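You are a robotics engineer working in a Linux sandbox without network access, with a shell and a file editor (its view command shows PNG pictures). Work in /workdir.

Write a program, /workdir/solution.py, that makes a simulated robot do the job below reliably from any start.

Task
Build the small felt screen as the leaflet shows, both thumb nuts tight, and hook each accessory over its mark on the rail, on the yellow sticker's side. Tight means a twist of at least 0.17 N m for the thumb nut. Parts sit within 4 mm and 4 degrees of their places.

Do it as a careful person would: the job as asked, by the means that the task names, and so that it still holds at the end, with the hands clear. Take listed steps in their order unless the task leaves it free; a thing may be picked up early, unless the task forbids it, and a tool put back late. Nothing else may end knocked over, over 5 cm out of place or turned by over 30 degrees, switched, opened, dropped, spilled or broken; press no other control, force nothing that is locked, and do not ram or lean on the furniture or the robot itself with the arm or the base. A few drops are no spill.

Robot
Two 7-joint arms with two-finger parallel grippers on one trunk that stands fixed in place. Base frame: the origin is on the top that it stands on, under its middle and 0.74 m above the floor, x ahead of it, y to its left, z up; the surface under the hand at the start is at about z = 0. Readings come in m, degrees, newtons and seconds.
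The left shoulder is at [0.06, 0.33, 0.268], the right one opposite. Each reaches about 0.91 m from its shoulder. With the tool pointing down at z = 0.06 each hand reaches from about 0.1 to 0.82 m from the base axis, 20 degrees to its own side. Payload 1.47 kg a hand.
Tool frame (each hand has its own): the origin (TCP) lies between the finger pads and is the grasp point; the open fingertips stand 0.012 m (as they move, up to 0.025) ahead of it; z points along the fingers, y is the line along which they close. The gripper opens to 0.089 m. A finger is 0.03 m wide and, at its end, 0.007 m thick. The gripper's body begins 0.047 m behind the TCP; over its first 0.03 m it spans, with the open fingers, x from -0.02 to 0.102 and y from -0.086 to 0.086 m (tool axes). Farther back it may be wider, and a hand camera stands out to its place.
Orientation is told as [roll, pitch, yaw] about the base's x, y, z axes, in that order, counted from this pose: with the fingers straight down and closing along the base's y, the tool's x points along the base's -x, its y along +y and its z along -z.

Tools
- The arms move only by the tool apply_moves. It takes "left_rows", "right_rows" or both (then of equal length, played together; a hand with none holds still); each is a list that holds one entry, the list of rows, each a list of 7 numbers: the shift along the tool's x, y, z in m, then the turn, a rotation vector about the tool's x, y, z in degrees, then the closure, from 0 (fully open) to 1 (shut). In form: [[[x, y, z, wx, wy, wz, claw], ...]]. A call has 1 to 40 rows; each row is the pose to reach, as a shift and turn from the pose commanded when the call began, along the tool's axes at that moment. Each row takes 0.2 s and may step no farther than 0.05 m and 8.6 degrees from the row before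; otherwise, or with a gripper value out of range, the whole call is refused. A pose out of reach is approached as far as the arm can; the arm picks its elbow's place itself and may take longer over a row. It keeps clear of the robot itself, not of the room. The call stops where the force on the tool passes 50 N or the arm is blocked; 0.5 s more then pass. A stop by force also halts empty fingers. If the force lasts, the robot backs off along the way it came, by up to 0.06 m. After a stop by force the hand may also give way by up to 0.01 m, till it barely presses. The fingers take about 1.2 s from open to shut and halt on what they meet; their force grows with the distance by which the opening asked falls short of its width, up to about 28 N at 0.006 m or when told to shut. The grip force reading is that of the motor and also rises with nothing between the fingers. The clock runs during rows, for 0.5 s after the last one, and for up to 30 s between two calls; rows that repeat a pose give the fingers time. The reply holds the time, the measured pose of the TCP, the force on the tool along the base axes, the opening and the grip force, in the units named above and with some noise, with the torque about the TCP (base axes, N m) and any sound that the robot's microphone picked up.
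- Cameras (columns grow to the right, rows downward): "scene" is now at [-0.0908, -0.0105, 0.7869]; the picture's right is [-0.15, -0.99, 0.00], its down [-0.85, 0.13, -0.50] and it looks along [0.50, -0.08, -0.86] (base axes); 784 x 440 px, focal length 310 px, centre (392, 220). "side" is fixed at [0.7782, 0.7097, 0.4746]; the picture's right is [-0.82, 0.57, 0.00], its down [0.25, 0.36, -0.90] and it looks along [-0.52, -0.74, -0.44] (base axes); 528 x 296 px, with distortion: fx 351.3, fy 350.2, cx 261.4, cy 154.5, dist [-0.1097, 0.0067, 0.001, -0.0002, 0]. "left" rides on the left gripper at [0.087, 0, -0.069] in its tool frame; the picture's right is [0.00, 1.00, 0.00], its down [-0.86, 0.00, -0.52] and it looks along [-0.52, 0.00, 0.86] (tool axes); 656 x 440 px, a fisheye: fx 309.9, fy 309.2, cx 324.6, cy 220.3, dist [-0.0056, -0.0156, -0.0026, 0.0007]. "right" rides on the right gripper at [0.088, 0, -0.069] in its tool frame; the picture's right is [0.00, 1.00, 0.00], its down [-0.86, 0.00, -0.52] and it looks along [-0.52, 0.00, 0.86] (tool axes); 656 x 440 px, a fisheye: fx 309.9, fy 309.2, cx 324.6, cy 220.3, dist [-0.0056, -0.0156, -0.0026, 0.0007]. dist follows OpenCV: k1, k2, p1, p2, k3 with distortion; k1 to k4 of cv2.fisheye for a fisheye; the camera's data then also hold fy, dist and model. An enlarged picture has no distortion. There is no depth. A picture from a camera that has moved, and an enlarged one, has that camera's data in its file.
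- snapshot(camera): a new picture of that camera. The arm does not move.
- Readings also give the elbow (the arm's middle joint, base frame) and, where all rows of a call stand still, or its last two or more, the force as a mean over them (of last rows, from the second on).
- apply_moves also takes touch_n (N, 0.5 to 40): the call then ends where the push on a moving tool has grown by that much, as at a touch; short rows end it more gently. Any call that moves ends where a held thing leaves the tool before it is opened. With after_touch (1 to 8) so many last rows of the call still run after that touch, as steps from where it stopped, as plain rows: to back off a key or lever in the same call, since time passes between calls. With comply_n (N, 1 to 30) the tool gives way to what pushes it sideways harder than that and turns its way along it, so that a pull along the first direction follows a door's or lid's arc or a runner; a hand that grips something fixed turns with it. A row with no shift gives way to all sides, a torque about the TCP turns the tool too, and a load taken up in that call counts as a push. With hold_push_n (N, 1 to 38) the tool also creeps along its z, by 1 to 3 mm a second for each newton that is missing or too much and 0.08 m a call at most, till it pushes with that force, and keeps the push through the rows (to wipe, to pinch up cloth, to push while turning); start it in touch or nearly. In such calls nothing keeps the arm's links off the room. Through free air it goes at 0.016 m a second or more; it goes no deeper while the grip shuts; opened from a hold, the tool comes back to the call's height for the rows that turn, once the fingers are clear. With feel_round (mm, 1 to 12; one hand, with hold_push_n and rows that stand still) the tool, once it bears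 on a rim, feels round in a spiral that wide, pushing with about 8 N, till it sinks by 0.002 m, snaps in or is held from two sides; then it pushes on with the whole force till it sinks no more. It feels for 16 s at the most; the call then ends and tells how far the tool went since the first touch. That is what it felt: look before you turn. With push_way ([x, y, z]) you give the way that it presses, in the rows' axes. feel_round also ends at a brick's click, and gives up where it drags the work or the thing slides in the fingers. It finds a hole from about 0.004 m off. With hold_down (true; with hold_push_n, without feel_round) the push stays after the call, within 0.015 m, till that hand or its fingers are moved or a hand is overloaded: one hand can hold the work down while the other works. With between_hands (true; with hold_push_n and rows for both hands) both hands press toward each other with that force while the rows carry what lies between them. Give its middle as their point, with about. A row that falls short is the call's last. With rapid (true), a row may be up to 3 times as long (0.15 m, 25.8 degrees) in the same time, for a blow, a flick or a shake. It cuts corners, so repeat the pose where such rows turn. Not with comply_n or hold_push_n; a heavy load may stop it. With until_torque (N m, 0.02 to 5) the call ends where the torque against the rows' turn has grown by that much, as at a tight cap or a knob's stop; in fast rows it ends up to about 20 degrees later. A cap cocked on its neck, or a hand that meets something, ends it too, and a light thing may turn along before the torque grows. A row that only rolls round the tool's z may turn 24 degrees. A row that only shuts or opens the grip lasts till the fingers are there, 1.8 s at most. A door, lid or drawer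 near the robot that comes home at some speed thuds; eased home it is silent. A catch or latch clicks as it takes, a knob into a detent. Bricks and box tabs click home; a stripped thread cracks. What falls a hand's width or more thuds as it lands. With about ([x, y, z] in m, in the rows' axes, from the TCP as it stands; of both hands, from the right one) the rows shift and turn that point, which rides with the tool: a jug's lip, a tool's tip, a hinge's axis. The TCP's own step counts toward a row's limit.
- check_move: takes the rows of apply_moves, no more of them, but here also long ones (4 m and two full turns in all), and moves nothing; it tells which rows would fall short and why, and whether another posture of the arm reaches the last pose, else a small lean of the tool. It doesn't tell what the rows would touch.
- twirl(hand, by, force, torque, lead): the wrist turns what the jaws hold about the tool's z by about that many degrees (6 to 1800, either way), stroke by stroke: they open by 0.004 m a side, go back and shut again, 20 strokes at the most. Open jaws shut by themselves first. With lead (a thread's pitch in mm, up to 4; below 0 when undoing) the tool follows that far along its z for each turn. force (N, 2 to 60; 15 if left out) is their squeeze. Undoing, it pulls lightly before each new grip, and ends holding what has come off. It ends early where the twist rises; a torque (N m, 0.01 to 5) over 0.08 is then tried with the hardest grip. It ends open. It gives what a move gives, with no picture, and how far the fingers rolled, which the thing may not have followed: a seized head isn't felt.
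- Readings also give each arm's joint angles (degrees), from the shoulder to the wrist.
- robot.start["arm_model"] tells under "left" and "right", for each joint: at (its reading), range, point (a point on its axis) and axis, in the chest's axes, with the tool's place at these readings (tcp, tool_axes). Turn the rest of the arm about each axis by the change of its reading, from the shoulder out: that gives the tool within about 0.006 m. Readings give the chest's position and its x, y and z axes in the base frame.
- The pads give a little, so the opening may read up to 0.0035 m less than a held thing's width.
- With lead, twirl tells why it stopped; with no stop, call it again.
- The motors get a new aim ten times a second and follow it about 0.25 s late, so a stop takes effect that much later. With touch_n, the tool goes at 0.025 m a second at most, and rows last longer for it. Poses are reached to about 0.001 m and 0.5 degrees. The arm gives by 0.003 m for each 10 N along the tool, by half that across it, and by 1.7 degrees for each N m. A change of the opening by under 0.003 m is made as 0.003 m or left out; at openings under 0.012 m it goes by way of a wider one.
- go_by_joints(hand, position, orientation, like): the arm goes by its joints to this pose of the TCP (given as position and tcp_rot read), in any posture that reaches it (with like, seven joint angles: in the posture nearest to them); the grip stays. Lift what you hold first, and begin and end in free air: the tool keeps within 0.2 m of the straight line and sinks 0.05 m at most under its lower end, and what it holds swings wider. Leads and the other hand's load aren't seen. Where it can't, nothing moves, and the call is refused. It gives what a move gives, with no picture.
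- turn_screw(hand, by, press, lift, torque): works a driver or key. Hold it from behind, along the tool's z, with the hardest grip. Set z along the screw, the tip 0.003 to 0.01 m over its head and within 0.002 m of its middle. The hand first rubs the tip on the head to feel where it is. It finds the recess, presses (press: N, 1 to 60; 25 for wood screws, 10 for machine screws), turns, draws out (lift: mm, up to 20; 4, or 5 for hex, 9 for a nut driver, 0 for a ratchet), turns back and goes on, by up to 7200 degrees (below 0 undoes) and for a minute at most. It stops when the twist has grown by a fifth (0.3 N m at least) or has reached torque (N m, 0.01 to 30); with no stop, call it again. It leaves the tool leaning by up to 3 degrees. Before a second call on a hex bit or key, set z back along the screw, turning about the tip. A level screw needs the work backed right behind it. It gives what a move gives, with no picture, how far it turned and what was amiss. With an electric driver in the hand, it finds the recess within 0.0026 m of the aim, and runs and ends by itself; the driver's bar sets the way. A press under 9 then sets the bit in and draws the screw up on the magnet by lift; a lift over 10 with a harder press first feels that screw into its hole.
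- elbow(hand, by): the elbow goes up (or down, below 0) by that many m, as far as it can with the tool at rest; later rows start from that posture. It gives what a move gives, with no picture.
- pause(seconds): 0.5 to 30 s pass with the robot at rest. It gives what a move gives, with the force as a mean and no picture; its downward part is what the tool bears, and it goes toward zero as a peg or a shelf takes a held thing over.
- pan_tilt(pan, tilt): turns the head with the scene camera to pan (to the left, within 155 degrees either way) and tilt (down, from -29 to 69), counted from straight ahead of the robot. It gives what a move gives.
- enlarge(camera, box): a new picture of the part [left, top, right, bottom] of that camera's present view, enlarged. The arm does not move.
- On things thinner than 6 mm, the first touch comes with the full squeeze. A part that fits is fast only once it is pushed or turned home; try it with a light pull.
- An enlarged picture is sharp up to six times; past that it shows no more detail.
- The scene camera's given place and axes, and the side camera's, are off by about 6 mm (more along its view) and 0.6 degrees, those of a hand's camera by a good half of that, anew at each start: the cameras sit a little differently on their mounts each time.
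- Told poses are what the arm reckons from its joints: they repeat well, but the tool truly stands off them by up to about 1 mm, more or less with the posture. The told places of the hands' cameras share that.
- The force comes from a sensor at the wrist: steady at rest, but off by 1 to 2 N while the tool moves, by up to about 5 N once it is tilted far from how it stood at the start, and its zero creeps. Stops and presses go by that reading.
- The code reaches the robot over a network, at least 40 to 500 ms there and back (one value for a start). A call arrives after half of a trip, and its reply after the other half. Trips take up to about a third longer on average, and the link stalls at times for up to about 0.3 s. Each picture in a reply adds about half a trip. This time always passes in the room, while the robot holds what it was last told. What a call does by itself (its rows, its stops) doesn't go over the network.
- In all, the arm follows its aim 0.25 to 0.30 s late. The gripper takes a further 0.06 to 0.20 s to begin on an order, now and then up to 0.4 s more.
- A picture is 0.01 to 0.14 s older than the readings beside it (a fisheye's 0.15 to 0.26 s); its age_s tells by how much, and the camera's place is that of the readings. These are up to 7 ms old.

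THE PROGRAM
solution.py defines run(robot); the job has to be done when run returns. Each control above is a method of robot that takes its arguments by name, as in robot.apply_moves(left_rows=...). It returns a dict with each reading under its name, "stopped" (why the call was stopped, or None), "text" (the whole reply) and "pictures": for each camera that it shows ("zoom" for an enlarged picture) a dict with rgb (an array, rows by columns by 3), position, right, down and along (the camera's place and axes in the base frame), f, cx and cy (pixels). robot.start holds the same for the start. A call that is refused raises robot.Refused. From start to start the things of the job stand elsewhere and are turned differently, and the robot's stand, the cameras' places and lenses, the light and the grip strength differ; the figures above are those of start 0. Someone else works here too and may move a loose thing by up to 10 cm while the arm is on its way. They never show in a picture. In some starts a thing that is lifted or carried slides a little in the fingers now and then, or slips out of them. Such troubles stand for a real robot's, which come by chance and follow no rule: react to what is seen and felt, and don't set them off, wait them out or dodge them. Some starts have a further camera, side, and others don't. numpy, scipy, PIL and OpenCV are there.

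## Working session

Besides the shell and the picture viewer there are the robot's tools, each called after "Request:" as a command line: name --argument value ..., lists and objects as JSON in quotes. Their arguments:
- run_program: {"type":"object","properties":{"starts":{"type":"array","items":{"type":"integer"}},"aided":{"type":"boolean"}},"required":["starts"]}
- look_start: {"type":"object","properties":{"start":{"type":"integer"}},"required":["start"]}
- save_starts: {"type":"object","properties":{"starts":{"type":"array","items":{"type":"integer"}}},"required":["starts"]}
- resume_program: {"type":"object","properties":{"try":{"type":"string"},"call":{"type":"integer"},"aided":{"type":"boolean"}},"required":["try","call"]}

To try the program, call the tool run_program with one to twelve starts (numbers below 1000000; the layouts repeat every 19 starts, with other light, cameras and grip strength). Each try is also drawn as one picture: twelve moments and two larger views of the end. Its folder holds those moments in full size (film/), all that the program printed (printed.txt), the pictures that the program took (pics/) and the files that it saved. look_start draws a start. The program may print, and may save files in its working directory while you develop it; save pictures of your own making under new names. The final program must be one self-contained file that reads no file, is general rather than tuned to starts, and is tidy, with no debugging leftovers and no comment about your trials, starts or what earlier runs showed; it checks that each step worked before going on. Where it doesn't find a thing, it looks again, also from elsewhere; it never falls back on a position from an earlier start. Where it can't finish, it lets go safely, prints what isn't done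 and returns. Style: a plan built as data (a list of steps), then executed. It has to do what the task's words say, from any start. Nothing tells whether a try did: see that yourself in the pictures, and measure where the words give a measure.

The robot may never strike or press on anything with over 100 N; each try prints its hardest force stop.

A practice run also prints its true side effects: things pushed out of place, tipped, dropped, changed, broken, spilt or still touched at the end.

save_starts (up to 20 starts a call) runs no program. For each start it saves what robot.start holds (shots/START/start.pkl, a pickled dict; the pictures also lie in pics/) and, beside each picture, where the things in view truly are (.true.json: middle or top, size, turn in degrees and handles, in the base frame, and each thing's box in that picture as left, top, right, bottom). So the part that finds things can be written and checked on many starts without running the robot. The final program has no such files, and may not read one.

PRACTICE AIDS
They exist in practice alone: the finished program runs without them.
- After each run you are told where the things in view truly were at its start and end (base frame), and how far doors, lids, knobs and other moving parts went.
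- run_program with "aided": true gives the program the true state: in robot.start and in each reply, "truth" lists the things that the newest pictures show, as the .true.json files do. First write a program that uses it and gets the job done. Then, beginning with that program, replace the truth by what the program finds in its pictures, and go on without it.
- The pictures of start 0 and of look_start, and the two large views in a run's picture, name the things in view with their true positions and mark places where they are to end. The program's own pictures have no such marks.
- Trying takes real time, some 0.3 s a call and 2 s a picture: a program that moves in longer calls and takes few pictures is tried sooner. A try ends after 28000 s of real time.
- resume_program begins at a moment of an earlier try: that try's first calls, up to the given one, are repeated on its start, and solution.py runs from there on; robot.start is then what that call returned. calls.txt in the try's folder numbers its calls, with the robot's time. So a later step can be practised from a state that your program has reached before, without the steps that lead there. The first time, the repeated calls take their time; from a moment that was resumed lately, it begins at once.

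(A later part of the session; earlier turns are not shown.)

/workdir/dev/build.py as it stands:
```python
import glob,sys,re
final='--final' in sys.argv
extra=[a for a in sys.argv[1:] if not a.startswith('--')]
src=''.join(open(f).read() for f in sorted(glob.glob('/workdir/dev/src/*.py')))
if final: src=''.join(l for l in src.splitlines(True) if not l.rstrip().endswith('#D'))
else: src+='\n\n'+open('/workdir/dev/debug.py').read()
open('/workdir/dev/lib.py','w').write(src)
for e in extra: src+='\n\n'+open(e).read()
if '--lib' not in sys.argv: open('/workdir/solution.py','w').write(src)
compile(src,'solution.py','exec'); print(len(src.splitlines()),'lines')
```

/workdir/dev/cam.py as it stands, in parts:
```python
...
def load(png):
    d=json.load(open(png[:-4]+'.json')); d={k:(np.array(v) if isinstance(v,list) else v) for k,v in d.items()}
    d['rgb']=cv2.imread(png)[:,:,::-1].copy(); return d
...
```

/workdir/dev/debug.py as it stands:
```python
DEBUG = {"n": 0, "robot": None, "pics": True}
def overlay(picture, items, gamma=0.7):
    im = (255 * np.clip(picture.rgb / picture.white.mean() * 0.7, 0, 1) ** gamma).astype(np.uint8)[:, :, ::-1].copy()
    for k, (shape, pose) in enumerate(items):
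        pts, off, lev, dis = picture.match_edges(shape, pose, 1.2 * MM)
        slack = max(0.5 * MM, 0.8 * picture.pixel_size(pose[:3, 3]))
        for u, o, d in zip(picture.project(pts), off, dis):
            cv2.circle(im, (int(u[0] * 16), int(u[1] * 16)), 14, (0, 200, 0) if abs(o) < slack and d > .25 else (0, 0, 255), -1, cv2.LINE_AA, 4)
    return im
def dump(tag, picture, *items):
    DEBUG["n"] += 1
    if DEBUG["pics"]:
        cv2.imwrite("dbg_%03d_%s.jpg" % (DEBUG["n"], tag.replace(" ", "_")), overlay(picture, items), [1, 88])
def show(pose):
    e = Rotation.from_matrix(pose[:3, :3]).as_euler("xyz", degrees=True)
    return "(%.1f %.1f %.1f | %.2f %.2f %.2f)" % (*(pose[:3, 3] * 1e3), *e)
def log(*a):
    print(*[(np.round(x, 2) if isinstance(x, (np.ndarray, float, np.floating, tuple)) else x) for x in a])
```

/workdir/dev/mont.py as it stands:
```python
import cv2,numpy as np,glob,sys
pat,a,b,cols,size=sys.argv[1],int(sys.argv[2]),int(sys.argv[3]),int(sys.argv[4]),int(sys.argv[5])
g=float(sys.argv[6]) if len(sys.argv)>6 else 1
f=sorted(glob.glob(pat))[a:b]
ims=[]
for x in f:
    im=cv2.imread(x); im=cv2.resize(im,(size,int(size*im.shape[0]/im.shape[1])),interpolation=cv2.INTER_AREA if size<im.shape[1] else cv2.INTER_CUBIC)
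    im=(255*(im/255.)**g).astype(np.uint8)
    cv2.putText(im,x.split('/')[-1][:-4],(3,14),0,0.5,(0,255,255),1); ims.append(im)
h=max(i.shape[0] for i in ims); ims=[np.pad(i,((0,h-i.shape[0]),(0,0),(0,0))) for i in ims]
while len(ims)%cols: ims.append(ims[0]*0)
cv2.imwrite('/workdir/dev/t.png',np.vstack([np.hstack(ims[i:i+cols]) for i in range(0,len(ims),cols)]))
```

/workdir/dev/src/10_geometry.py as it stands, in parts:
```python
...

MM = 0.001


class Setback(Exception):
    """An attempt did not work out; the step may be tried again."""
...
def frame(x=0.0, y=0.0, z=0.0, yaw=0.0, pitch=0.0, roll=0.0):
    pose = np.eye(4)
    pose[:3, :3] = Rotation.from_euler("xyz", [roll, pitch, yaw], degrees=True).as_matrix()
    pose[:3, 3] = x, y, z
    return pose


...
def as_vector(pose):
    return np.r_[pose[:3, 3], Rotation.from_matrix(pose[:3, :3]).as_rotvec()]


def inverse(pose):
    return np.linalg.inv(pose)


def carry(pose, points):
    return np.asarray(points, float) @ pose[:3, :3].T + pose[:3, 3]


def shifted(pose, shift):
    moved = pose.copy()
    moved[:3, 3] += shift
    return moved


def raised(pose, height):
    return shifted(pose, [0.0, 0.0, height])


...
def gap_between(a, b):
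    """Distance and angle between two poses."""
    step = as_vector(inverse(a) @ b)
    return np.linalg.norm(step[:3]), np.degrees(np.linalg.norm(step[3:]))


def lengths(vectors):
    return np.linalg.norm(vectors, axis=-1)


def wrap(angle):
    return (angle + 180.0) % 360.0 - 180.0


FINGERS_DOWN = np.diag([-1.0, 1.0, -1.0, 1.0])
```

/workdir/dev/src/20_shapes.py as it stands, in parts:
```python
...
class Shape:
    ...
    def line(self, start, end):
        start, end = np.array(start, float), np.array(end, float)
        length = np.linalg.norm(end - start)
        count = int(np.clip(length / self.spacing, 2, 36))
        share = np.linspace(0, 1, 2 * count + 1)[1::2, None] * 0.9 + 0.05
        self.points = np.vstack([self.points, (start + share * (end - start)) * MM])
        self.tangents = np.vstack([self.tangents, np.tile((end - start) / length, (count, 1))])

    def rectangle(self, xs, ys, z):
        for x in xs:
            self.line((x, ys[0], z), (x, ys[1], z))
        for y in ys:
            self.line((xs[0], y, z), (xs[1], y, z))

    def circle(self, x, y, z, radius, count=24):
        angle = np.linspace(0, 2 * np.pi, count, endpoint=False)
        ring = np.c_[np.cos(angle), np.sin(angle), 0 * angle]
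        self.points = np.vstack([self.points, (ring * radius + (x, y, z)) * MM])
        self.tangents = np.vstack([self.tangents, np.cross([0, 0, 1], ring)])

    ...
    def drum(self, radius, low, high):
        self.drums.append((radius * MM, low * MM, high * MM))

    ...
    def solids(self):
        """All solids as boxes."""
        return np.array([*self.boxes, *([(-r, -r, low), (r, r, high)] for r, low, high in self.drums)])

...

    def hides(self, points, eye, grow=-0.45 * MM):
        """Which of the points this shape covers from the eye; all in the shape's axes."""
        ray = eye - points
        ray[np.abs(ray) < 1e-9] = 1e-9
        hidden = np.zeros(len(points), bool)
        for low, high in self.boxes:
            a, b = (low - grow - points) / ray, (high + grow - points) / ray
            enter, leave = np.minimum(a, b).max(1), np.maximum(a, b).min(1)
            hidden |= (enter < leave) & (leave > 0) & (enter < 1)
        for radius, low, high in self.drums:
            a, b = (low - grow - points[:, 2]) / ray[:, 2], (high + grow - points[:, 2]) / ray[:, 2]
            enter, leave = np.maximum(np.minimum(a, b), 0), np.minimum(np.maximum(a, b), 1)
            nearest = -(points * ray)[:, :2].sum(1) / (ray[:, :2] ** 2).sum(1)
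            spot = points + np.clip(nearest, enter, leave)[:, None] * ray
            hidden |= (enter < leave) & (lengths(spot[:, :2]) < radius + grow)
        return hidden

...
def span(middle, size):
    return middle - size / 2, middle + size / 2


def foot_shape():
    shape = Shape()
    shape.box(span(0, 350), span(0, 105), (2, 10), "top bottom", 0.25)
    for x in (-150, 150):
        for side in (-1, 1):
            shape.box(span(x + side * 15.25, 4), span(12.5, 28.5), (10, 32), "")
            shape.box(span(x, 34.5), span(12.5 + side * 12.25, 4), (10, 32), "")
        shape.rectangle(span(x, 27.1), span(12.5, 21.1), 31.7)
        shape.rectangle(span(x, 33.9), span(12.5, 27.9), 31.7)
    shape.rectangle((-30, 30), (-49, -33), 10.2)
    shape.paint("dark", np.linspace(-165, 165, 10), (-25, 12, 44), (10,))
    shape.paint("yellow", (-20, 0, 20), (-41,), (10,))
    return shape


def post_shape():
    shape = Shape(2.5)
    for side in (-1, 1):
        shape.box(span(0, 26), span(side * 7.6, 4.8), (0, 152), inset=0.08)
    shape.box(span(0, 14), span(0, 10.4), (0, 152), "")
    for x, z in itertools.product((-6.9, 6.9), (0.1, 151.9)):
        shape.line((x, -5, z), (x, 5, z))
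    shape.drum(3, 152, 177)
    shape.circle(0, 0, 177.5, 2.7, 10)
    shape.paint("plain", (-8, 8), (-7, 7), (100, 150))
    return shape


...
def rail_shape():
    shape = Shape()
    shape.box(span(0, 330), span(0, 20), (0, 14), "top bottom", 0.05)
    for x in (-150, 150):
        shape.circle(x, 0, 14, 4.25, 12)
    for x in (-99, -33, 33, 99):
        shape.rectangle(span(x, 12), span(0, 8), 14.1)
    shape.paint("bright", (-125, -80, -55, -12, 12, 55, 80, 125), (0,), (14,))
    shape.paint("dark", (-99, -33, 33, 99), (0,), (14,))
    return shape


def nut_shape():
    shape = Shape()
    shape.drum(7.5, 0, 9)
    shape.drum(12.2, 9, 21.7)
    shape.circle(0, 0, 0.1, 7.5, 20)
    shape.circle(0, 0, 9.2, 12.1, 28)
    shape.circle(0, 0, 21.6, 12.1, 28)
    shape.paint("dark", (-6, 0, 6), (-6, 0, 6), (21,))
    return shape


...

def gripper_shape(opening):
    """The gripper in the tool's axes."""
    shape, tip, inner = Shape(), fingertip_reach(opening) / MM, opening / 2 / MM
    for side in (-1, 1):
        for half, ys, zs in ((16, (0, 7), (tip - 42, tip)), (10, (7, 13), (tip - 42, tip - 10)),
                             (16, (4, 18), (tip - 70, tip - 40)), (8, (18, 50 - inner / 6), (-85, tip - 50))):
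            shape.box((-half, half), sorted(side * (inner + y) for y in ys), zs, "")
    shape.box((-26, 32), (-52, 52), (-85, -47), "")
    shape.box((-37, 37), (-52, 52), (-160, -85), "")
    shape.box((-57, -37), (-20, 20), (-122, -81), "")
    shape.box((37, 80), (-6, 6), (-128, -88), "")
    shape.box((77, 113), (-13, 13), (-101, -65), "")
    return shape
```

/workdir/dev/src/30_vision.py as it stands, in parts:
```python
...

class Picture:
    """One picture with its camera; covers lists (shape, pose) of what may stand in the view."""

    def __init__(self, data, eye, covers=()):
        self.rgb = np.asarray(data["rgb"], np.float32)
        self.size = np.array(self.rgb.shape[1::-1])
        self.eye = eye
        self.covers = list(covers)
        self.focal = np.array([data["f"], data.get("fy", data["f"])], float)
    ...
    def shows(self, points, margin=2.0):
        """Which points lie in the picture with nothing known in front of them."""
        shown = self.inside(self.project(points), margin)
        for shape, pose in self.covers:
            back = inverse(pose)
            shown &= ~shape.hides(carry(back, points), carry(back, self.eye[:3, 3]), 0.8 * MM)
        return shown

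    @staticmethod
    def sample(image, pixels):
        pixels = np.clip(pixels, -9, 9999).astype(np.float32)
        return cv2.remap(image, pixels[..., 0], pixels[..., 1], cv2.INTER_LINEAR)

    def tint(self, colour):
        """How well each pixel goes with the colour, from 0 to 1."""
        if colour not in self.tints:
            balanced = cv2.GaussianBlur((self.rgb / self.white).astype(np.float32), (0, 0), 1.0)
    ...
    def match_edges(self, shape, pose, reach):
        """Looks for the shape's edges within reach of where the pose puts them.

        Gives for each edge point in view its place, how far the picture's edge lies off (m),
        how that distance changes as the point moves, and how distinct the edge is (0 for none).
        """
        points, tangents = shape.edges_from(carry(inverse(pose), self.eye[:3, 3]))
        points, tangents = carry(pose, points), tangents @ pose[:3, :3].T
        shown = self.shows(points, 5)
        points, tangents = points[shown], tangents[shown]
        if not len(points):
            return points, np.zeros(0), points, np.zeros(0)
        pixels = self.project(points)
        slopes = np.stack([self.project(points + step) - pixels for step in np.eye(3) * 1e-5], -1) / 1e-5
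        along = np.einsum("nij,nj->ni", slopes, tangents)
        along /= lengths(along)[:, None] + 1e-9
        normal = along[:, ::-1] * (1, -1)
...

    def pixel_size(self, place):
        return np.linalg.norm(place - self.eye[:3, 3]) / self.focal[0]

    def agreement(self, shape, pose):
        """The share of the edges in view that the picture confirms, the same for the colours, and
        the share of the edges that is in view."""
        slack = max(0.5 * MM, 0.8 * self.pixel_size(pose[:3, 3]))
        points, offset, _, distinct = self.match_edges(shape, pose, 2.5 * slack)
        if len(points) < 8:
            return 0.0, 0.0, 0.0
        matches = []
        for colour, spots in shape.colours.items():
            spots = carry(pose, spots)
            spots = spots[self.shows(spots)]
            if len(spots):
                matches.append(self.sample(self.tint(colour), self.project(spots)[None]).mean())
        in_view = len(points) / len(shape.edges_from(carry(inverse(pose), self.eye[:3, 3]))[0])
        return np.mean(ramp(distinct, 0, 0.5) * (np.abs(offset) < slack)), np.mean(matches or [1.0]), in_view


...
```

View /workdir/dev/t.png

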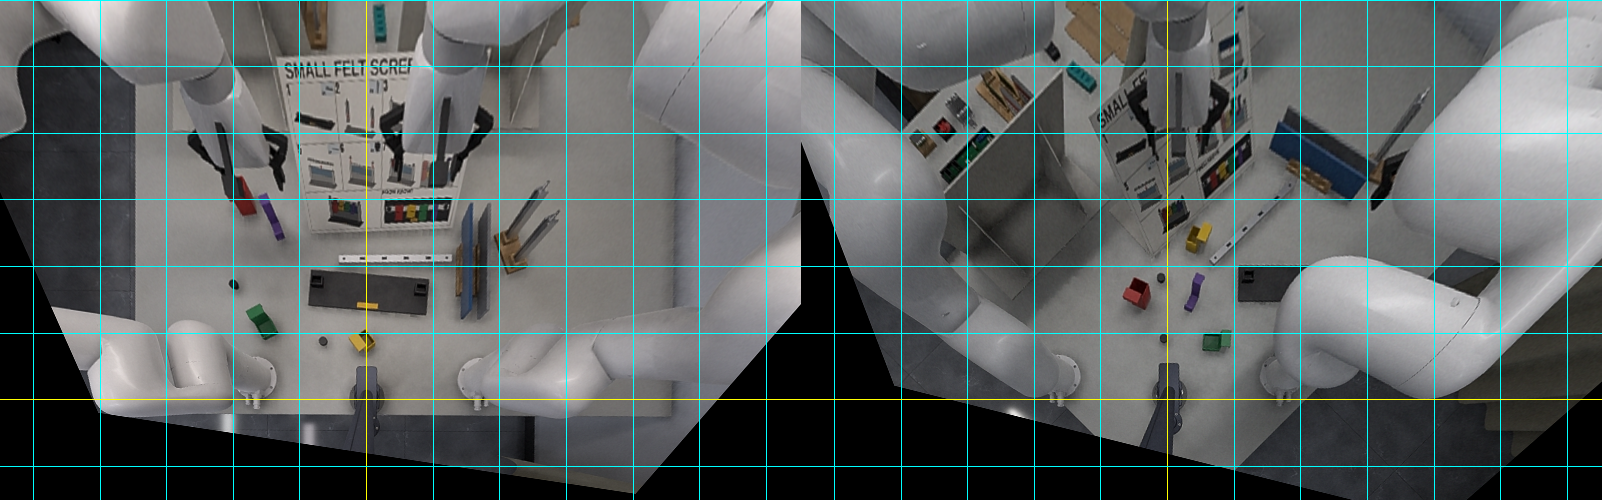

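```bash
cd /workdir; python3 - <<'E'
import re
p='dev/src/20_shapes.py'; s=open(p).read()
s=s.replace('''        shape.rectangle(span(x, 27.1), span(12.5, 21.1), 31.7)
        shape.rectangle(span(x, 33.9), span(12.5, 27.9), 31.7)
    shape.rectangle((-30, 30), (-49, -33), 10.2)''','''        shape.rectangle(span(x, 27.4), span(12.5, 21.1), 31.7)
        shape.rectangle(span(x, 33.9), span(12.5, 27.8), 31.7)
    shape.rectangle((-30, 30), (-47.6, -33.3), 10.4)''')
s=s.replace('''span(side * 7.6, 4.8), (0, 152), inset=0.08)
    shape.box(span(0, 14), span(0, 10.4), (0, 152), "")
    for x, z in itertools.product((-6.9, 6.9), (0.1, 151.9)):
        shape.line((x, -5, z), (x, 5, z))
    shape.drum(3, 152, 177)
    shape.circle(0, 0, 177.5, 2.7, 10)''','''span(side * 7.6, 4.8), (0, 155), inset=0.1)
    shape.box(span(0, 14), span(0, 10.4), (0, 155), "")
    for x, z in itertools.product((-6.9, 6.9), (0.1, 154.9)):
        shape.line((x, -5, z), (x, 5, z))
    shape.drum(3, 155, 177)
    shape.circle(0, 0, 177.9, 2.0, 10)''')
s=s.replace('''(0, 14), "top bottom", 0.05)''','''(0, 14), "top bottom", 0.25)''')
s=s.replace('''    shape.drum(7.5, 0, 9)
    shape.drum(12.2, 9, 21.7)
    shape.circle(0, 0, 0.1, 7.5, 20)
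    shape.circle(0, 0, 9.2, 12.1, 28)
    shape.circle(0, 0, 21.6, 12.1, 28)''','''    shape.drum(7.8, 0, 11)
    shape.drum(12.3, 11, 21.7)
    shape.circle(0, 0, 0.1, 7.8, 20)
    shape.circle(0, 0, 11.2, 12.2, 28)
    shape.circle(0, 0, 21.5, 12.2, 28)''')
s=s.replace('''    def hides(self, points, eye''','''    def skin(self, spacing):
        """Points all over the solids' faces."""
        grids = []
        for low, high in self.solids():
            ticks = [np.linspace(a, b, int((b - a) / spacing) + 2) for a, b in zip(low, high)]
            grid = np.array(list(itertools.product(*ticks)))
            grids.append(grid[((grid == low) | (grid == high)).any(1)])
        return np.vstack(grids)

    def hides(self, points, eye''')
open(p,'w').write(s)
E
cat > dev/src/40_motion.py <<'E'
# ---------------------------------------------------------------- the arms

def read_pose(reply, side):
    roll, pitch, yaw = reply[side + "_tcp_rot"]
    return frame(*reply[side + "_position"], yaw, pitch, roll) @ FINGERS_DOWN


def camera_pose(data):
    pose = frame(*data["position"])
    pose[:3, :3] = Rotation.from_matrix(np.transpose([data["right"], data["down"], data["along"]])).as_matrix()
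    return pose


class Chain:
    """An arm's joints and links, from the robot's description of them."""

    def __init__(self, start, side):
        model, turn = start["arm_model"][side], np.array(start["chest axes"])
        self.rest = np.array(model["at"])
        self.limits = np.array(model["range"])
        self.points = np.array(model["point"]) @ turn + start["chest position"]
        self.axes = np.array(model["axis"]) @ turn
        self.axes /= lengths(self.axes)[:, None]
        self.tool = read_pose(start, side)
        self.shoulder = self.points[1]
        shoulder, upper, elbow, wrist, flange = self.points[[1, 2, 3, 5, 6]]
        forearm = wrist + self.axes[4] * ((elbow - wrist) @ self.axes[4])
        limbs = [(1, shoulder, upper, 0.075), (3, elbow, forearm, 0.07), (3, forearm, wrist, 0.06),
                 (5, flange - 0.03 * self.tool[:3, 2], flange - 0.11 * self.tool[:3, 2], 0.05)]
        self.balls = [(link, np.linspace(a, b, int(lengths(b - a) / 0.05) + 2), radius)
                      for link, a, b, radius in limbs]

    def links(self, joints):
        """How each link has moved since the start, for a list of postures."""
        angles = np.radians(np.atleast_2d(joints) - self.rest)
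        moved, result = np.eye(4), []
        for axis, point, angle in zip(self.axes, self.points, angles.T):
            step = np.tile(np.eye(4), (len(angle), 1, 1))
            step[:, :3, :3] = Rotation.from_rotvec(angle[:, None] * axis).as_matrix()
            step[:, :3, 3] = point - step[:, :3, :3] @ point
            moved = moved @ step
            result.append(moved)
        return np.stack(result, 1)

    def tool_poses(self, joints):
        return self.links(joints)[:, 6] @ self.tool

    def limbs(self, joints):
        """Centres (by posture) and radii of balls that cover the arm."""
        links = self.links(joints)
        centres = [carry_all(links[:, link], points) for link, points, _ in self.balls]
        return np.concatenate(centres, 1), np.concatenate([[radius] * len(p) for _, p, radius in self.balls])

    def postures(self, pose):
        """Postures that reach the pose with room to spare, those with the elbow highest first."""
        x, y = pose[:2, 3] - 0.2 * pose[:2, 2] - self.shoulder[:2]
        swivels = np.array([0.0, -25.0, 25.0, -50.0, 50.0])
        joints = np.tile([np.degrees(np.arctan2(y, x)) * self.axes[0, 2], 0, 0, 120, 0, 60, 0], (len(swivels), 1))
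        joints[:, 2] = swivels
        joints[:, 0] -= swivels
        free = [0, 1, 3, 4, 5, 6]
        for turn in range(22):
            links = self.links(joints)
            tools = links[:, 6] @ self.tool
            axes = np.einsum("njab,jb->nja", links[..., :3, :3], self.axes)
            points = np.einsum("njab,jb->nja", links[..., :3, :3], self.points) + links[..., :3, 3]
            twist = Rotation.from_matrix(pose[:3, :3] @ tools[:, :3, :3].transpose(0, 2, 1)).as_rotvec()
            error = np.c_[pose[:3, 3] - tools[:, :3, 3], 0.2 * twist]
            if turn < 2:
                joints[:, 6] += np.degrees((twist * axes[:, 6]).sum(1))
                continue
            slopes = np.concatenate([np.cross(axes, tools[:, None, :3, 3] - points), 0.2 * axes], 2)[:, free]
            step = np.linalg.solve(slopes @ slopes.transpose(0, 2, 1) + 1e-5 * np.eye(6), slopes @ error[..., None])
            joints[:, free] += np.degrees(step[..., 0] / np.maximum(np.abs(step).max(1) / 0.35, 1))
        joints = wrap(joints)
        spare = np.minimum(joints - self.limits[:, 0], self.limits[:, 1] - joints) > (5, 5, 5, 5, 5, 5, 9)
        return joints[(lengths(error) < 0.2 * MM) & spare.all(1) & (joints[:, 3] > 32) & (np.abs(joints[:, 4]) < 100)]


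class Arm:
    """Moves one arm and takes pictures with its camera."""

    def __init__(self, robot, side):
        self.robot, self.side = robot, side
        self.chain = Chain(robot.start, side)
        self.read(robot.start)
        self.closure = 0.0
        self.lens = robot.start["pictures"][side]
        self.mount = inverse(self.pose) @ camera_pose(self.lens)
        self.calibrated = False
        self.load = None
        self.hold = None

    def read(self, reply):
        self.reply = reply
        self.pose = read_pose(reply, self.side)
        self.joints = np.array(reply[self.side + "_joint angles"], float)
        self.force = np.array(reply[self.side + "_force"], float)
        self.width = reply[self.side + "_width"]

    def play(self, rows, **options):
        """Runs rows of shift and turn; tells why the call stopped, if it did."""
        rows = [[*map(float, row[:3]), *map(float, np.degrees(row[3:])), self.closure] for row in rows]
        self.read(self.robot.apply_moves(**{self.side + "_rows": [rows]}, **options))
        log("  play", self.side, len(rows), options or "", show(self.pose), self.force, self.width, self.reply["stopped"] or "", level=2)  #D
        return self.reply["stopped"]

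    def move(self, goal, pace=20 * MM, rest=1, **options):
        """Goes straight to the pose, by pace for each row, and rests there for some rows."""
        way = as_vector(inverse(self.pose) @ goal)
        count = int(np.clip(np.ceil(max(lengths(way[:3]) / pace, np.degrees(lengths(way[3:])) / 6)), 1, 40 - rest))
        return self.play([way * min(row / count, 1) for row in range(1, count + rest + 1)], **options)

    def reach(self, goal, pace=20 * MM, **options):
        """As move, but the arm has to get there."""
        stopped = self.move(goal, pace, **options)
        distance, angle = gap_between(self.pose, goal)
        if stopped or distance > 3 * MM or angle > 2:
            raise Setback(f"the {self.side} hand fell short ({stopped or 'out of reach'})")

    def open_to(self, width):
        self.closure = float(np.clip(1 - width / FULL_OPENING, 0, 1))
        self.play(np.zeros((3, 6)))

    def swing(self, joints):
        """Goes to the posture joint by joint, in hops that are short enough to be nearly straight."""
        count = int(np.max(np.abs(joints - self.joints) / (35, 25, 35, 30, 35, 35, 120))) + 1
        for hop in np.linspace(self.joints, joints, count + 1)[1:]:
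            goal = self.chain.tool_poses(hop)[0]
            turn = Rotation.from_matrix((goal @ FINGERS_DOWN)[:3, :3]).as_euler("xyz", degrees=True)
            try:
                self.read(self.robot.go_by_joints(hand=self.side, position=goal[:3, 3].tolist(),
                                                  orientation=turn.tolist(), like=hop.tolist()))
                log("  hop", self.side, hop, self.joints - hop, self.reply["stopped"] or "", level=2)  #D
            except self.robot.Refused as refusal:
                raise Setback(f"the {self.side} arm cannot go there ({refusal})") from None
            if self.reply["stopped"] or gap_between(self.pose, goal)[0] > 10 * MM:
                raise Setback(f"the {self.side} arm was stopped ({self.reply['stopped']})")

    def covers(self, pose=None):
        """The gripper and its load, as things that stand in a view."""
        pose = self.pose if pose is None else pose
        held = [(self.load.shape, pose @ self.hold)] if self.load else []
        return [(gripper_shape(self.width, camera=False), pose), *held]

    def photograph(self, points, covers, margin=10 * MM):
        """An enlarged picture round the points."""
        eye = self.pose @ self.mount
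        view = View(self.lens, eye)
        pixels = np.clip(view.project(points), 0, view.size)
        rim = margin / lengths(points - eye[:3, 3]).min() * view.focal[0]
        half = np.clip(np.ptp(pixels, axis=0).max() / 2 + rim, 50, view.size[1] / 2)
        middle = np.clip((pixels.min(0) + pixels.max(0)) / 2, half, view.size - half)
        box = [int(value) for value in (*(middle - half), *(middle + half))]
        data = self.robot.enlarge(camera=self.side, box=box)["pictures"]["zoom"]
        return Picture(data, eye, covers)


# ---------------------------------------------------------------- free space

class Obstacles:
    """Boxes with a rounded margin, which also serve as balls and upright rods."""

    def __init__(self):
        self.parts = []

    def add(self, pose, low, high, radius=0.0):
        low, high = np.array(low, float), np.array(high, float)
        self.parts.append((pose @ frame(*(low + high) / 2), (high - low) / 2, radius))

    def distance(self, points, radii=0.0):
        """The least gap between the points, or balls round them, and the obstacles; 0.1 at most."""
        points, least = points.reshape(-1, 3), 0.1
        radii = np.resize(radii, len(points))
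        low, high = points.min(0), points.max(0)
        for pose, half, radius in self.parts:
            middle = pose[:3, 3]
            if lengths(middle - np.clip(middle, low, high)) < lengths(half) + radius + radii.max() + least:
                beyond = np.abs((points - middle) @ pose[:3, :3]) - half
                gaps = lengths(np.maximum(beyond, 0)) + np.minimum(beyond.max(1), 0) - radii
                least = min(least, gaps.min() - radius)
        return least


E
python3 - <<'E'
p='/workdir/dev/src/10_geometry.py'; s=open(p).read()
s=s.replace('''def shifted(pose''','''def carry_all(poses, points):
    return points @ poses[:, :3, :3].transpose(0, 2, 1) + poses[:, None, :3, 3]


def shifted(pose''').replace("MM = 0.001\n","MM = 0.001\nFULL_OPENING = 0.0888\n")
open(p,'w').write(s)
p='/workdir/dev/src/20_shapes.py'; s=open(p).read()
s=s.replace("def gripper_shape(opening):","def gripper_shape(opening, camera=True):")
s=s.replace('''    shape.box((37, 80), (-6, 6), (-128, -88), "")
    shape.box((77, 113), (-13, 13), (-101, -65), "")
''','''    if camera:
        shape.box((37, 80), (-6, 6), (-128, -88), "")
        shape.box((77, 113), (-13, 13), (-101, -65), "")
''')
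open(p,'w').write(s)
p='/workdir/dev/src/30_vision.py'; s=open(p).read()
a=s.index('class Picture:'); b=s.index('    @staticmethod')
s=s[:a]+'''class View:
    """A camera at a pose; covers lists (shape, pose) of what may stand in its way."""

    def __init__(self, data, eye, covers=()):
        self.size = np.array(np.shape(data["rgb"])[1::-1])
        self.eye = eye
        self.covers = list(covers)
        self.focal = np.array([data["f"], data.get("fy", data["f"])], float)
        self.centre = np.array([data["cx"], data["cy"]], float) - 0.5
        self.fisheye = np.array(data["dist"]) if data.get("model") == "fisheye" else None

    def project(self, points):
        local = (points - self.eye[:3, 3]) @ self.eye[:3, :3]
        if self.fisheye is None:
            return local[..., :2] / np.maximum(local[..., 2:], 1e-3) * self.focal + self.centre
        radius = lengths(local[..., :2]) + 1e-12
        angle = np.arctan2(radius, local[..., 2])
        bent = angle * np.polyval([*self.fisheye[::-1], 1], angle ** 2)
        return local[..., :2] * (bent / radius)[..., None] * self.focal + self.centre

    def inside(self, pixels, margin=0.0):
        return ((pixels > margin) & (pixels < self.size - 1 - margin)).all(-1)

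    def shows(self, points, margin=2.0, own=None):
        """Which points lie in the picture with nothing in front of them but the shape own."""
        shown = self.inside(self.project(points), margin)
        for shape, pose in self.covers:
            if shape is not own and shown.any():
                back = inverse(pose)
                shown[shown] = ~shape.hides(carry(back, points[shown]), carry(back, self.eye[:3, 3]), 0.8 * MM)
        return shown

    def pixel_size(self, place):
        return np.linalg.norm(place - self.eye[:3, 3]) / self.focal[0]


class Picture(View):
    def __init__(self, data, eye, covers=()):
        super().__init__(data, eye, covers)
        self.rgb = np.asarray(data["rgb"], np.float32)
        self.white = self.table_colour()
        self.tones = cv2.GaussianBlur(100 * np.sqrt(self.rgb / self.white + 0.02), (0, 0), 0.9)
        self.tints = {}

    def table_colour(self):
        pixels = self.rgb[::4, ::4].reshape(-1, 3) + 1
        level = pixels.mean(1)
        light = pixels[level >= 0.72 * np.percentile(level, 90)]
        return np.median(light, axis=0)

'''+s[b:]
s=s.replace('''    def pixel_size(self, place):
        return np.linalg.norm(place - self.eye[:3, 3]) / self.focal[0]

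    def agreement''','''    def agreement''')
s=s.replace("shown = self.shows(points, 5)","shown = self.shows(points, 5, shape)").replace("spots[self.shows(spots)]","spots[self.shows(spots, own=shape)]")
open(p,'w').write(s)
p='/workdir/dev/debug.py'; s=open(p).read()
s=s[:s.index('def log')]+'''def log(*a, level=1):
    if level <= DEBUG.get("level", 2):
        print(*[(np.round(x, 4 if np.ndim(x) == 0 and abs(x) < .1 else 2).tolist() if isinstance(x, (np.ndarray, float, np.floating, tuple)) else x) for x in a], flush=True)
'''
open(p,'w').write(s)
E
python3 dev/build.py --lib; cat > dev/t3.py <<'E'
import sys,pickle,time; sys.path.insert(0,'dev')
from lib import *
st=pickle.load(open('shots/0/start.pkl','rb'))
for side in ('left','right'):
    c=Chain(st,side)
    print(show(c.tool_poses(c.rest)[0]))
    s=1 if side=='left' else -1
    for p in [frame(.33,.15*s,.2,-90),frame(.33,.15*s,.02,0),frame(.14,.29*s,.02,0),frame(.14,.29*s,.02,0,30),frame(.14,.29*s,.02,0,-30),frame(.64,.65*s,.16,0),frame(.18,.39*s,.16,0),frame(.3,-.3*s,.2,0)]:
        t=time.time(); q=c.postures(p@FINGERS_DOWN); print(side,show(p),len(q),np.round(q[:2]).tolist(),round(time.time()-t,3))
import json
for k in range(19):
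    st=pickle.load(open(f'shots/{k}/start.pkl','rb'))
    for side in ('left','right'):
        m=inverse(read_pose(st,side))@camera_pose(st['pictures'][side]); print(show(m),np.round(st[side+'_position'],2),end=' ')
    print()
E
python3 dev/t3.py
```

```text
719 lines
(406.6 220.9 259.5 | 180.00 0.00 180.00)
left (330.0 150.0 200.0 | 0.00 0.00 -90.00) 5 [[34.0, -27.0, 0.0, 147.0, -0.0, 60.0, 124.0], [61.0, -30.0, -25.0, 147.0, -14.0, 61.0, 136.0]] 0.006
left (330.0 150.0 20.0 | 0.00 0.00 0.00) 5 [[34.0, 1.0, 0.0, 159.0, 0.0, 21.0, -146.0], [59.0, 1.0, -25.0, 159.0, 1.0, 21.0, -147.0]] 0.005
left (140.0 290.0 20.0 | 0.00 0.00 0.00) 0 [] 0.005
left (140.0 290.0 20.0 | 0.00 30.00 0.00) 0 [] 0.005
left (140.0 290.0 20.0 | 0.00 -30.00 0.00) 0 [] 0.005
left (640.0 650.0 160.0 | 0.00 0.00 0.00) 4 [[-29.0, 43.0, 0.0, 66.0, -0.0, 71.0, 151.0], [-14.0, 45.0, -25.0, 66.0, 18.0, 72.0, 142.0]] 0.005
left (180.0 390.0 160.0 | 0.00 0.00 0.00) 0 [] 0.005
left (300.0 -300.0 200.0 | 0.00 0.00 0.00) 5 [[69.0, 46.0, 0.0, 55.0, 0.0, 79.0, -111.0], [82.0, 48.0, -25.0, 54.0, 19.0, 81.0, -119.0]] 0.005
(376.6 -108.2 313.9 | 180.00 0.00 180.00)
right (330.0 -150.0 200.0 | 0.00 0.00 -90.00) 5 [[34.0, -27.0, 0.0, 147.0, 0.0, 60.0, -56.0], [61.0, -30.0, -25.0, 147.0, -14.0, 61.0, -44.0]] 0.005
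right (330.0 -150.0 20.0 | 0.00 0.00 0.00) 5 [[34.0, 1.0, 0.0, 159.0, -0.0, 21.0, -146.0], [59.0, 1.0, -25.0, 159.0, 1.0, 21.0, -147.0]] 0.005
right (140.0 -290.0 20.0 | 0.00 0.00 0.00) 0 [] 0.005
right (140.0 -290.0 20.0 | 0.00 30.00 0.00) 0 [] 0.005
right (140.0 -290.0 20.0 | 0.00 -30.00 0.00) 0 [] 0.005
right (640.0 -650.0 160.0 | 0.00 0.00 0.00) 4 [[-29.0, 43.0, 0.0, 67.0, -0.0, 71.0, 151.0], [-14.0, 45.0, -25.0, 66.0, 18.0, 72.0, 142.0]] 0.005
right (180.0 -390.0 160.0 | 0.00 0.00 0.00) 0 [] 0.005
right (300.0 300.0 200.0 | 0.00 0.00 0.00) 5 [[69.0, 46.0, 0.0, 55.0, -0.0, 79.0, -111.0], [82.0, 48.0, -25.0, 54.0, 19.0, 81.0, -119.0]] 0.005
(85.8 -0.1 -69.5 | -31.14 0.04 89.96) [0.41 0.22 0.26] (86.3 -0.3 -68.7 | -31.16 0.01 90.02) [ 0.38 -0.11  0.31] 
(86.6 -0.3 -69.5 | -31.14 0.04 90.03) [ 0.46 -0.02  0.27] (86.4 -0.9 -69.4 | -31.09 0.05 90.01) [ 0.35 -0.46  0.27] 
(86.7 -0.4 -69.3 | -31.08 -0.03 89.95) [0.39 0.06 0.34] (86.4 -0.8 -69.0 | -31.05 -0.02 89.98) [ 0.48 -0.39  0.26] 
(86.1 0.3 -68.8 | -31.13 -0.01 89.96) [0.37 0.13 0.32] (86.5 0.8 -69.4 | -31.12 -0.01 89.99) [ 0.43 -0.25  0.29] 
(87.2 0.3 -69.3 | -31.18 -0.03 90.04) [0.41 0.21 0.26] (87.4 0.7 -68.8 | -31.18 -0.05 90.04) [ 0.37 -0.12  0.32] 
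(87.3 0.3 -69.2 | -31.11 0.05 89.96) [0.42 0.2  0.31] (87.5 0.5 -69.2 | -31.09 0.01 90.00) [ 0.38 -0.1   0.33] 
(85.9 0.5 -68.1 | -31.07 0.07 90.03) [0.42 0.19 0.24] (87.3 0.1 -69.0 | -31.14 0.10 89.94) [ 0.44 -0.13  0.28] 
(86.7 -0.3 -69.4 | -31.24 -0.05 90.10) [0.41 0.22 0.26] (86.4 -0.7 -69.2 | -31.28 -0.05 90.01) [ 0.44 -0.15  0.27] 
(86.5 0.4 -69.3 | -31.09 0.08 90.08) [0.36 0.29 0.33] (86.2 1.2 -69.2 | -31.17 0.10 90.07) [ 0.51 -0.02  0.27] 
(86.3 0.2 -69.4 | -31.22 0.08 90.00) [0.41 0.22 0.26] (86.4 1.0 -69.3 | -31.27 -0.01 89.92) [ 0.38 -0.11  0.34] 
(86.2 0.2 -69.1 | -31.16 0.00 90.03) [0.45 0.09 0.25] (86.1 0.4 -69.6 | -31.11 0.06 90.07) [ 0.35 -0.17  0.33] 
(86.6 -0.4 -69.3 | -31.11 -0.06 90.02) [0.38 0.09 0.34] (86.3 -1.2 -69.4 | -31.05 -0.00 89.96) [ 0.41 -0.21  0.27] 
(86.2 0.1 -69.5 | -31.28 -0.03 89.97) [0.38 0.26 0.32] (85.4 0.6 -69.2 | -31.24 -0.02 90.01) [ 0.46 -0.07  0.24] 
(86.3 -0.2 -69.3 | -31.21 -0.02 90.01) [0.49 0.4  0.3 ] (85.9 -0.1 -69.2 | -31.15 0.01 90.01) [ 0.38 -0.09  0.3 ] 
(86.5 0.2 -69.2 | -31.09 -0.04 89.94) [0.45 0.1  0.26] (86.7 0.8 -69.3 | -31.10 -0.06 89.94) [ 0.45 -0.35  0.27] 
(87.3 0.0 -69.0 | -31.07 0.05 90.10) [ 0.46 -0.    0.26] (87.9 -0.6 -68.9 | -31.13 0.11 90.09) [ 0.35 -0.48  0.34] 
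(87.1 -0.4 -69.1 | -31.26 -0.04 90.02) [0.43 0.38 0.27] (87.2 -0.8 -69.5 | -31.23 -0.05 89.94) [ 0.46 -0.05  0.27] 
(86.3 -0.3 -69.2 | -31.10 0.00 89.97) [0.39 0.26 0.28] (85.8 -0.8 -69.6 | -31.07 0.01 89.97) [ 0.39 -0.06  0.31] 
(86.2 0.1 -69.3 | -31.09 0.10 89.89) [0.37 0.13 0.32] (85.9 0.5 -69.2 | -31.10 0.02 89.90) [ 0.42 -0.19  0.3 ] 
```

```bash
cd /workdir; cat > dev/x_survey.py <<'E'
def run(robot):
    arms = {s: Arm(robot, s) for s in ("left", "right")}
    for arm in arms.values():
        out = np.sign(arm.chain.shoulder[1])
        arm.reach(raised(arm.pose, 0.42 - arm.pose[2, 3]))
        park = frame(*arm.chain.shoulder[:2], 0.42, 100 * out) @ frame(0.36, yaw=180) @ FINGERS_DOWN
        arm.swing(arm.chain.postures(park)[0])
    for j in range(3):
        for i in range(3):
            robot.enlarge(camera="scene", box=[i * 261, j * 146, i * 261 + 262, j * 146 + 147])
    for arm in arms.values():
        out = np.sign(arm.chain.shoulder[1])
        back = arm.joints
        for az in (50, 0):
            goal = frame(*arm.chain.shoulder[:2], 0.42, -az * out * 0 + out * (az - 25)) @ frame(0.36, yaw=180) @ FINGERS_DOWN
            arm.swing(arm.chain.postures(goal)[0])
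            arm.play(np.zeros((1, 6)))
            robot.snapshot(camera=arm.side)
        arm.swing(back)
E
python3 dev/build.py dev/x_survey.py
```

```text
740 lines
```

Request:
run_program --starts '[1,15]'

```text
start 1: the program ran to its end; ended at 56 s after 43 calls; force stops 0; side effects: none; picture: runs/008_start1/film.png
truly, at the start (base frame, m): screen foot middle [0.329, -0.377, 0.016], turned -91.0 degrees; grooved post middle [0.637, -0.652, 0.101], turned -23.0 degrees; grooved post middle [0.664, -0.587, 0.101], turned -23.0 degrees; grey felt panel middle [0.683, -0.437, 0.045], turned 57.0 degrees; blue felt panel middle [0.643, -0.411, 0.045], turned 57.0 degrees; top rail middle [0.507, -0.243, 0.007], turned -46.0 degrees; pen cup middle [0.275, 0.089, 0.047], turned 64.0 degrees; card pocket middle [0.446, -0.083, 0.034], turned 155.0 degrees; clip dish middle [0.157, -0.135, 0.027], turned 177.0 degrees; headset hook middle [0.287, -0.07, 0.037], turned -116.0 degrees; thumb nut middle [0.344, 0.025, 0.011], turned 49.0 degrees; thumb nut middle [0.167, 0.017, 0.011], turned 33.0 degrees; leaflet middle [0.624, -0.038, 0.133], turned -47.0 degrees; panel holder middle [0.663, -0.424, 0.014], turned -33.0 degrees; post holder middle [0.65, -0.62, 0.014], turned -23.0 degrees
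truly, at the end (base frame, m): screen foot middle [0.329, -0.377, 0.016], turned -91.0 degrees; grooved post middle [0.637, -0.652, 0.101], turned -23.0 degrees; grooved post middle [0.664, -0.587, 0.101], turned -23.0 degrees; grey felt panel middle [0.683, -0.437, 0.045], turned 57.0 degrees; blue felt panel middle [0.643, -0.411, 0.045], turned 57.0 degrees; top rail middle [0.507, -0.243, 0.007], turned -46.0 degrees; pen cup middle [0.275, 0.089, 0.047], turned 64.0 degrees; card pocket middle [0.446, -0.083, 0.034], turned 155.0 degrees; clip dish middle [0.157, -0.135, 0.027], turned 177.0 degrees; headset hook middle [0.287, -0.07, 0.037], turned -116.0 degrees; thumb nut middle [0.344, 0.025, 0.011], turned 49.0 degrees; thumb nut middle [0.167, 0.017, 0.011], turned 33.0 degrees
180.00 0.00 180.00) [0.1, 0.2, -0.2] 0.0888 
  hop right [-81.29, -25.87, 12.5, 107.96, 6.44, 96.59, 70.52] [2.89, 0.37, -2.2, -0.06, -0.74, 0.01, 0.78] 
  hop right [-99.98, -20.03, 0.0, 105.31, -0.02, 94.68, 0.03] [-0.42, 0.13, 0.2, -0.11, 0.22, 0.12, -0.23] 
  hop left [-75.94, -20.05, 0.67, 105.41, 0.2, 94.65, -0.14] [-1.76, -0.05, 1.43, -0.01, 0.4, 0.15, -0.46] 
  hop left [-50.48, -20.01, 0.33, 105.31, 0.11, 94.69, -0.09] [0.28, -0.09, -0.13, 0.19, -0.11, -0.09, 0.39] 
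  hop left [-25.01, -19.96, 0.0, 105.22, 0.01, 94.74, -0.03] [0.31, 0.06, 0.0, -0.12, -0.31, 0.06, 0.53] 
  play left 1  (387.0 481.6 420.2 | -179.80 0.00 24.80) [0.0, 0.1, 0.1] 0.0888 
  hop left [0.14, -19.93, 0.0, 105.16, -0.09, 94.77, 0.03] [-0.64, -0.17, 0.5, 0.14, -0.11, 0.03, 0.07] 
  hop left [24.99, -19.96, 0.0, 105.22, 0.01, 94.74, -0.03] [-1.19, -0.14, 0.9, 0.18, 0.29, 0.06, -0.37] 
  play left 1  (386.4 177.3 420.1 | 179.80 0.10 -24.90) [0.4, -0.1, 0.0] 0.0888 
  hop left [-7.58, -19.88, 0.92, 105.2, 0.45, 94.82, -0.28] [0.08, -0.02, -0.12, 0.1, -0.05, -0.03, -0.12] 
  hop left [-38.85, -19.95, 0.95, 105.3, 0.4, 94.75, -0.25] [1.05, -0.25, -0.65, 0.2, -0.4, -0.15, 0.25] 
  hop left [-70.12, -20.03, 0.98, 105.4, 0.35, 94.68, -0.22] [-0.17, 0.13, 0.22, -0.1, 0.05, 0.33, 0.02] 
  hop left [-101.4, -20.1, 1.0, 105.5, 0.3, 94.6, -0.2] [0.5, -0.1, -0.1, 0.1, -0.2, -0.1, 0.4] 
  hop right [-75.26, -19.94, 0.13, 105.24, 0.13, 94.76, -0.12] [0.46, -0.06, -0.43, 0.16, -0.03, -0.16, 0.12] 
  hop right [-50.12, -19.99, 0.07, 105.27, 0.05, 94.72, -0.05] [0.42, -0.21, -0.37, 0.13, -0.15, -0.02, 0.05] 
  hop right [-24.98, -20.03, 0.0, 105.31, -0.02, 94.68, 0.03] [0.08, 0.03, 0.0, -0.01, -0.18, 0.22, 0.27] 
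  play right 1  (386.3 -482.6 419.6 | 180.00 0.20 -24.80) [-0.2, 0.1, -0.1] 0.0888 
  hop right [0.06, -19.97, -0.05, 105.26, -0.06, 94.79, -0.08] [0.04, 0.07, -0.25, 0.04, 0.06, 0.01, -0.12] 
  hop right [25.02, -20.03, 0.0, 105.31, -0.02, 94.68, 0.03] [-0.92, -0.17, 0.7, 0.19, 0.22, 0.02, -0.53] 
  play right 1  (386.3 -177.7 419.7 | -179.80 -0.10 25.00) [-0.2, 0.0, -0.1] 0.0888 
  hop right [-7.1, -20.05, 0.57, 105.35, 0.35, 94.65, -0.35] [0.0, 0.25, -0.17, -0.25, -0.05, 0.15, -0.25] 
  hop right [-38.2, -20.0, 0.45, 105.3, 0.3, 94.7, -0.3] [0.2, 0.0, -0.15, -0.1, -0.1, 0.1, 0.1] 
  hop right [-69.3, -19.95, 0.32, 105.25, 0.25, 94.75, -0.25] [-1.6, 0.05, 1.08, -0.05, 0.45, 0.05, -0.55] 
  hop right [-100.4, -19.9, 0.2, 105.2, 0.2, 94.8, -0.2] [-0.5, 0.1, 0.3, -0.1, 0.0, 0.2, -0.3]

start 15: the program ran to its end; ended at 59 s after 43 calls; force stops 0; side effects: none; picture: runs/008_start15/film.png
truly, at the start (base frame, m): screen foot middle [0.302, -0.214, 0.016], turned -86.0 degrees; grooved post middle [0.241, -0.636, 0.101], turned -107.0 degrees; grooved post middle [0.308, -0.657, 0.101], turned -107.0 degrees; grey felt panel middle [0.445, -0.532, 0.045], turned -4.0 degrees; blue felt panel middle [0.449, -0.484, 0.045], turned -4.0 degrees; top rail middle [0.422, -0.259, 0.007], turned -90.0 degrees; pen cup middle [0.421, 0.028, 0.047], turned -171.0 degrees; card pocket middle [0.487, -0.066, 0.034], turned -42.0 degrees; clip dish middle [0.092, -0.148, 0.027], turned 128.0 degrees; headset hook middle [0.151, 0.059, 0.037], turned -135.0 degrees; thumb nut middle [0.334, 0.009, 0.011], turned 118.0 degrees; thumb nut middle [0.398, -0.045, 0.011], turned 14.0 degrees; panel holder middle [0.447, -0.508, 0.014], turned -94.0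 degrees; leaflet middle [0.672, -0.235, 0.133], turned -90.0 degrees; post holder middle [0.275, -0.647, 0.014], turned -107.0 degrees
truly, at the end (base frame, m): screen foot middle [0.302, -0.214, 0.016], turned -86.0 degrees; grooved post middle [0.241, -0.636, 0.101], turned -107.0 degrees; grooved post middle [0.308, -0.657, 0.101], turned -107.0 degrees; grey felt panel middle [0.445, -0.532, 0.045], turned -4.0 degrees; blue felt panel middle [0.449, -0.484, 0.045], turned -4.0 degrees; top rail middle [0.422, -0.259, 0.007], turned -90.0 degrees; pen cup middle [0.421, 0.028, 0.047], turned -171.0 degrees; card pocket middle [0.487, -0.066, 0.034], turned -42.0 degrees; clip dish middle [0.092, -0.148, 0.027], turned 128.0 degrees; headset hook middle [0.151, 0.059, 0.037], turned -135.0 degrees; thumb nut middle [0.334, 0.009, 0.011], turned 118.0 degrees; thumb nut middle [0.398, -0.045, 0.011], turned 14.0 degrees
.7 420.0 | 180.00 0.10 179.90) [0.1, 0.2, -0.4] 0.0889 
  hop right [-79.28, -24.14, 10.4, 107.47, 4.93, 95.84, 70.62] [2.48, 0.14, -1.9, 0.03, -0.53, -0.04, 0.58] 
  hop right [-99.96, -19.98, 0.0, 105.25, -0.04, 94.77, 0.03] [-0.94, 0.08, 0.5, -0.05, 0.44, -0.07, -0.33] 
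  hop left [-75.87, -20.13, 0.6, 105.43, 0.4, 94.64, -0.13] [1.47, 0.13, -0.7, -0.13, -0.7, 0.06, 0.83] 
  hop left [-50.43, -20.06, 0.3, 105.35, 0.2, 94.67, -0.06] [-0.07, -0.14, -0.0, -0.05, -0.0, 0.03, -0.04] 
  hop left [-25.0, -19.99, 0.0, 105.28, 0.0, 94.71, 0.01] [0.5, -0.01, -0.3, -0.08, -0.2, 0.09, 0.09] 
  play left 1  (386.3 481.9 420.0 | -179.90 0.10 24.90) [0.1, -0.1, -0.1] 0.0889 
  hop left [0.25, -20.0, -0.15, 105.24, -0.1, 94.75, 0.05] [-0.35, -0.2, 0.35, 0.26, -0.0, -0.25, 0.05] 
  hop left [25.0, -19.99, 0.0, 105.28, 0.0, 94.71, 0.01] [-1.1, 0.09, 0.7, -0.08, 0.3, 0.09, -0.41] 
  play left 1  (385.9 177.8 419.9 | 180.00 0.10 -24.90) [0.1, 0.1, 0.1] 0.0889 
  hop left [-7.4, -20.05, 0.82, 105.35, 0.38, 94.75, -0.2] [0.8, -0.15, -0.53, 0.05, -0.28, -0.05, 0.1] 
  hop left [-38.7, -20.1, 0.85, 105.4, 0.45, 94.7, -0.2] [1.0, 0.2, -0.75, -0.3, -0.15, 0.3, 0.4] 
  hop left [-70.0, -20.15, 0.88, 105.45, 0.52, 94.65, -0.2] [-0.4, -0.05, 0.52, -0.05, -0.02, 0.05, 0.0] 
  hop left [-101.3, -20.2, 0.9, 105.5, 0.6, 94.6, -0.2] [0.0, 0.0, -0.1, 0.0, 0.3, 0.1, 0.1] 
  hop right [-75.59, -19.93, 0.33, 105.22, 0.25, 94.72, -0.19] [0.79, -0.07, -0.73, 0.08, -0.05, -0.12, 0.09] 
  hop right [-50.28, -19.95, 0.17, 105.23, 0.11, 94.75, -0.08] [0.28, -0.15, -0.17, 0.07, -0.21, 0.05, -0.02] 
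  hop right [-24.96, -19.98, 0.0, 105.25, -0.04, 94.77, 0.03] [0.26, -0.02, -0.1, 0.05, -0.16, 0.03, 0.07] 
  play right 1  (385.7 -482.3 419.9 | 179.90 0.10 -25.00) [-0.1, 0.0, -0.2] 0.0889 
  hop right [0.12, -19.99, -0.05, 105.27, -0.12, 94.79, 0.07] [-0.42, -0.51, 0.45, 0.43, 0.02, -0.29, -0.07] 
  hop right [25.04, -19.98, 0.0, 105.25, -0.04, 94.77, 0.03] [-1.14, 0.18, 1.1, -0.25, 0.24, 0.33, -0.23] 
  play right 1  (385.8 -177.5 419.8 | 180.00 0.20 25.00) [0.1, 0.0, -0.1] 0.0889 
  hop right [-7.45, -19.82, 0.88, 105.12, 0.32, 94.92, -0.22] [0.55, 0.12, -0.48, -0.03, -0.12, 0.08, 0.22] 
  hop right [-38.6, -19.85, 0.75, 105.15, 0.35, 94.85, -0.25] [1.1, -0.05, -0.75, 0.05, -0.15, -0.05, 0.15] 
  hop right [-69.75, -19.88, 0.62, 105.18, 0.38, 94.78, -0.28] [-0.65, -0.12, 0.48, 0.23, 0.22, -0.08, -0.12] 
  hop right [-100.9, -19.9, 0.5, 105.2, 0.4, 94.7, -0.3] [0.1, -0.1, 0.0, 0.0, -0.1, 0.1, 0.2]
```

```bash
cd /workdir; ls runs/008_start1/pics | tr '\n' ' '; for f in runs/008_start1/pics/*zoom.json; do python3 -c "
import json;d=json.load(open('$f'));print(d['f'],d['cx'],d['cy'])"; done; python3 dev/mont.py 'runs/008_start1/pics/*zoom.png' 0 9 3 520
```

```text
000_left.json 000_left.png 000_right.json 000_right.png 000_scene.json 000_scene.png 000_side.json 000_side.png 011_zoom.json 011_zoom.png 012_zoom.json 012_zoom.png 013_zoom.json 013_zoom.png 014_zoom.json 014_zoom.png 016_zoom.json 016_zoom.png 017_zoom.json 017_zoom.png 018_zoom.json 018_zoom.png 019_zoom.json 019_zoom.png 020_zoom.json 020_zoom.png 026_left.json 026_left.png 031_left.json 031_left.png 042_right.json 042_right.png 047_right.json 047_right.png 880.0 1173.0 658.3
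880.0 392.0 658.3
880.0 -389.0 658.3
880.0 1173.0 221.5
880.0 392.0 221.5
880.0 -389.0 221.5
880.0 1173.0 -215.4
880.0 392.0 -215.4
880.0 -389.0 -215.4
```

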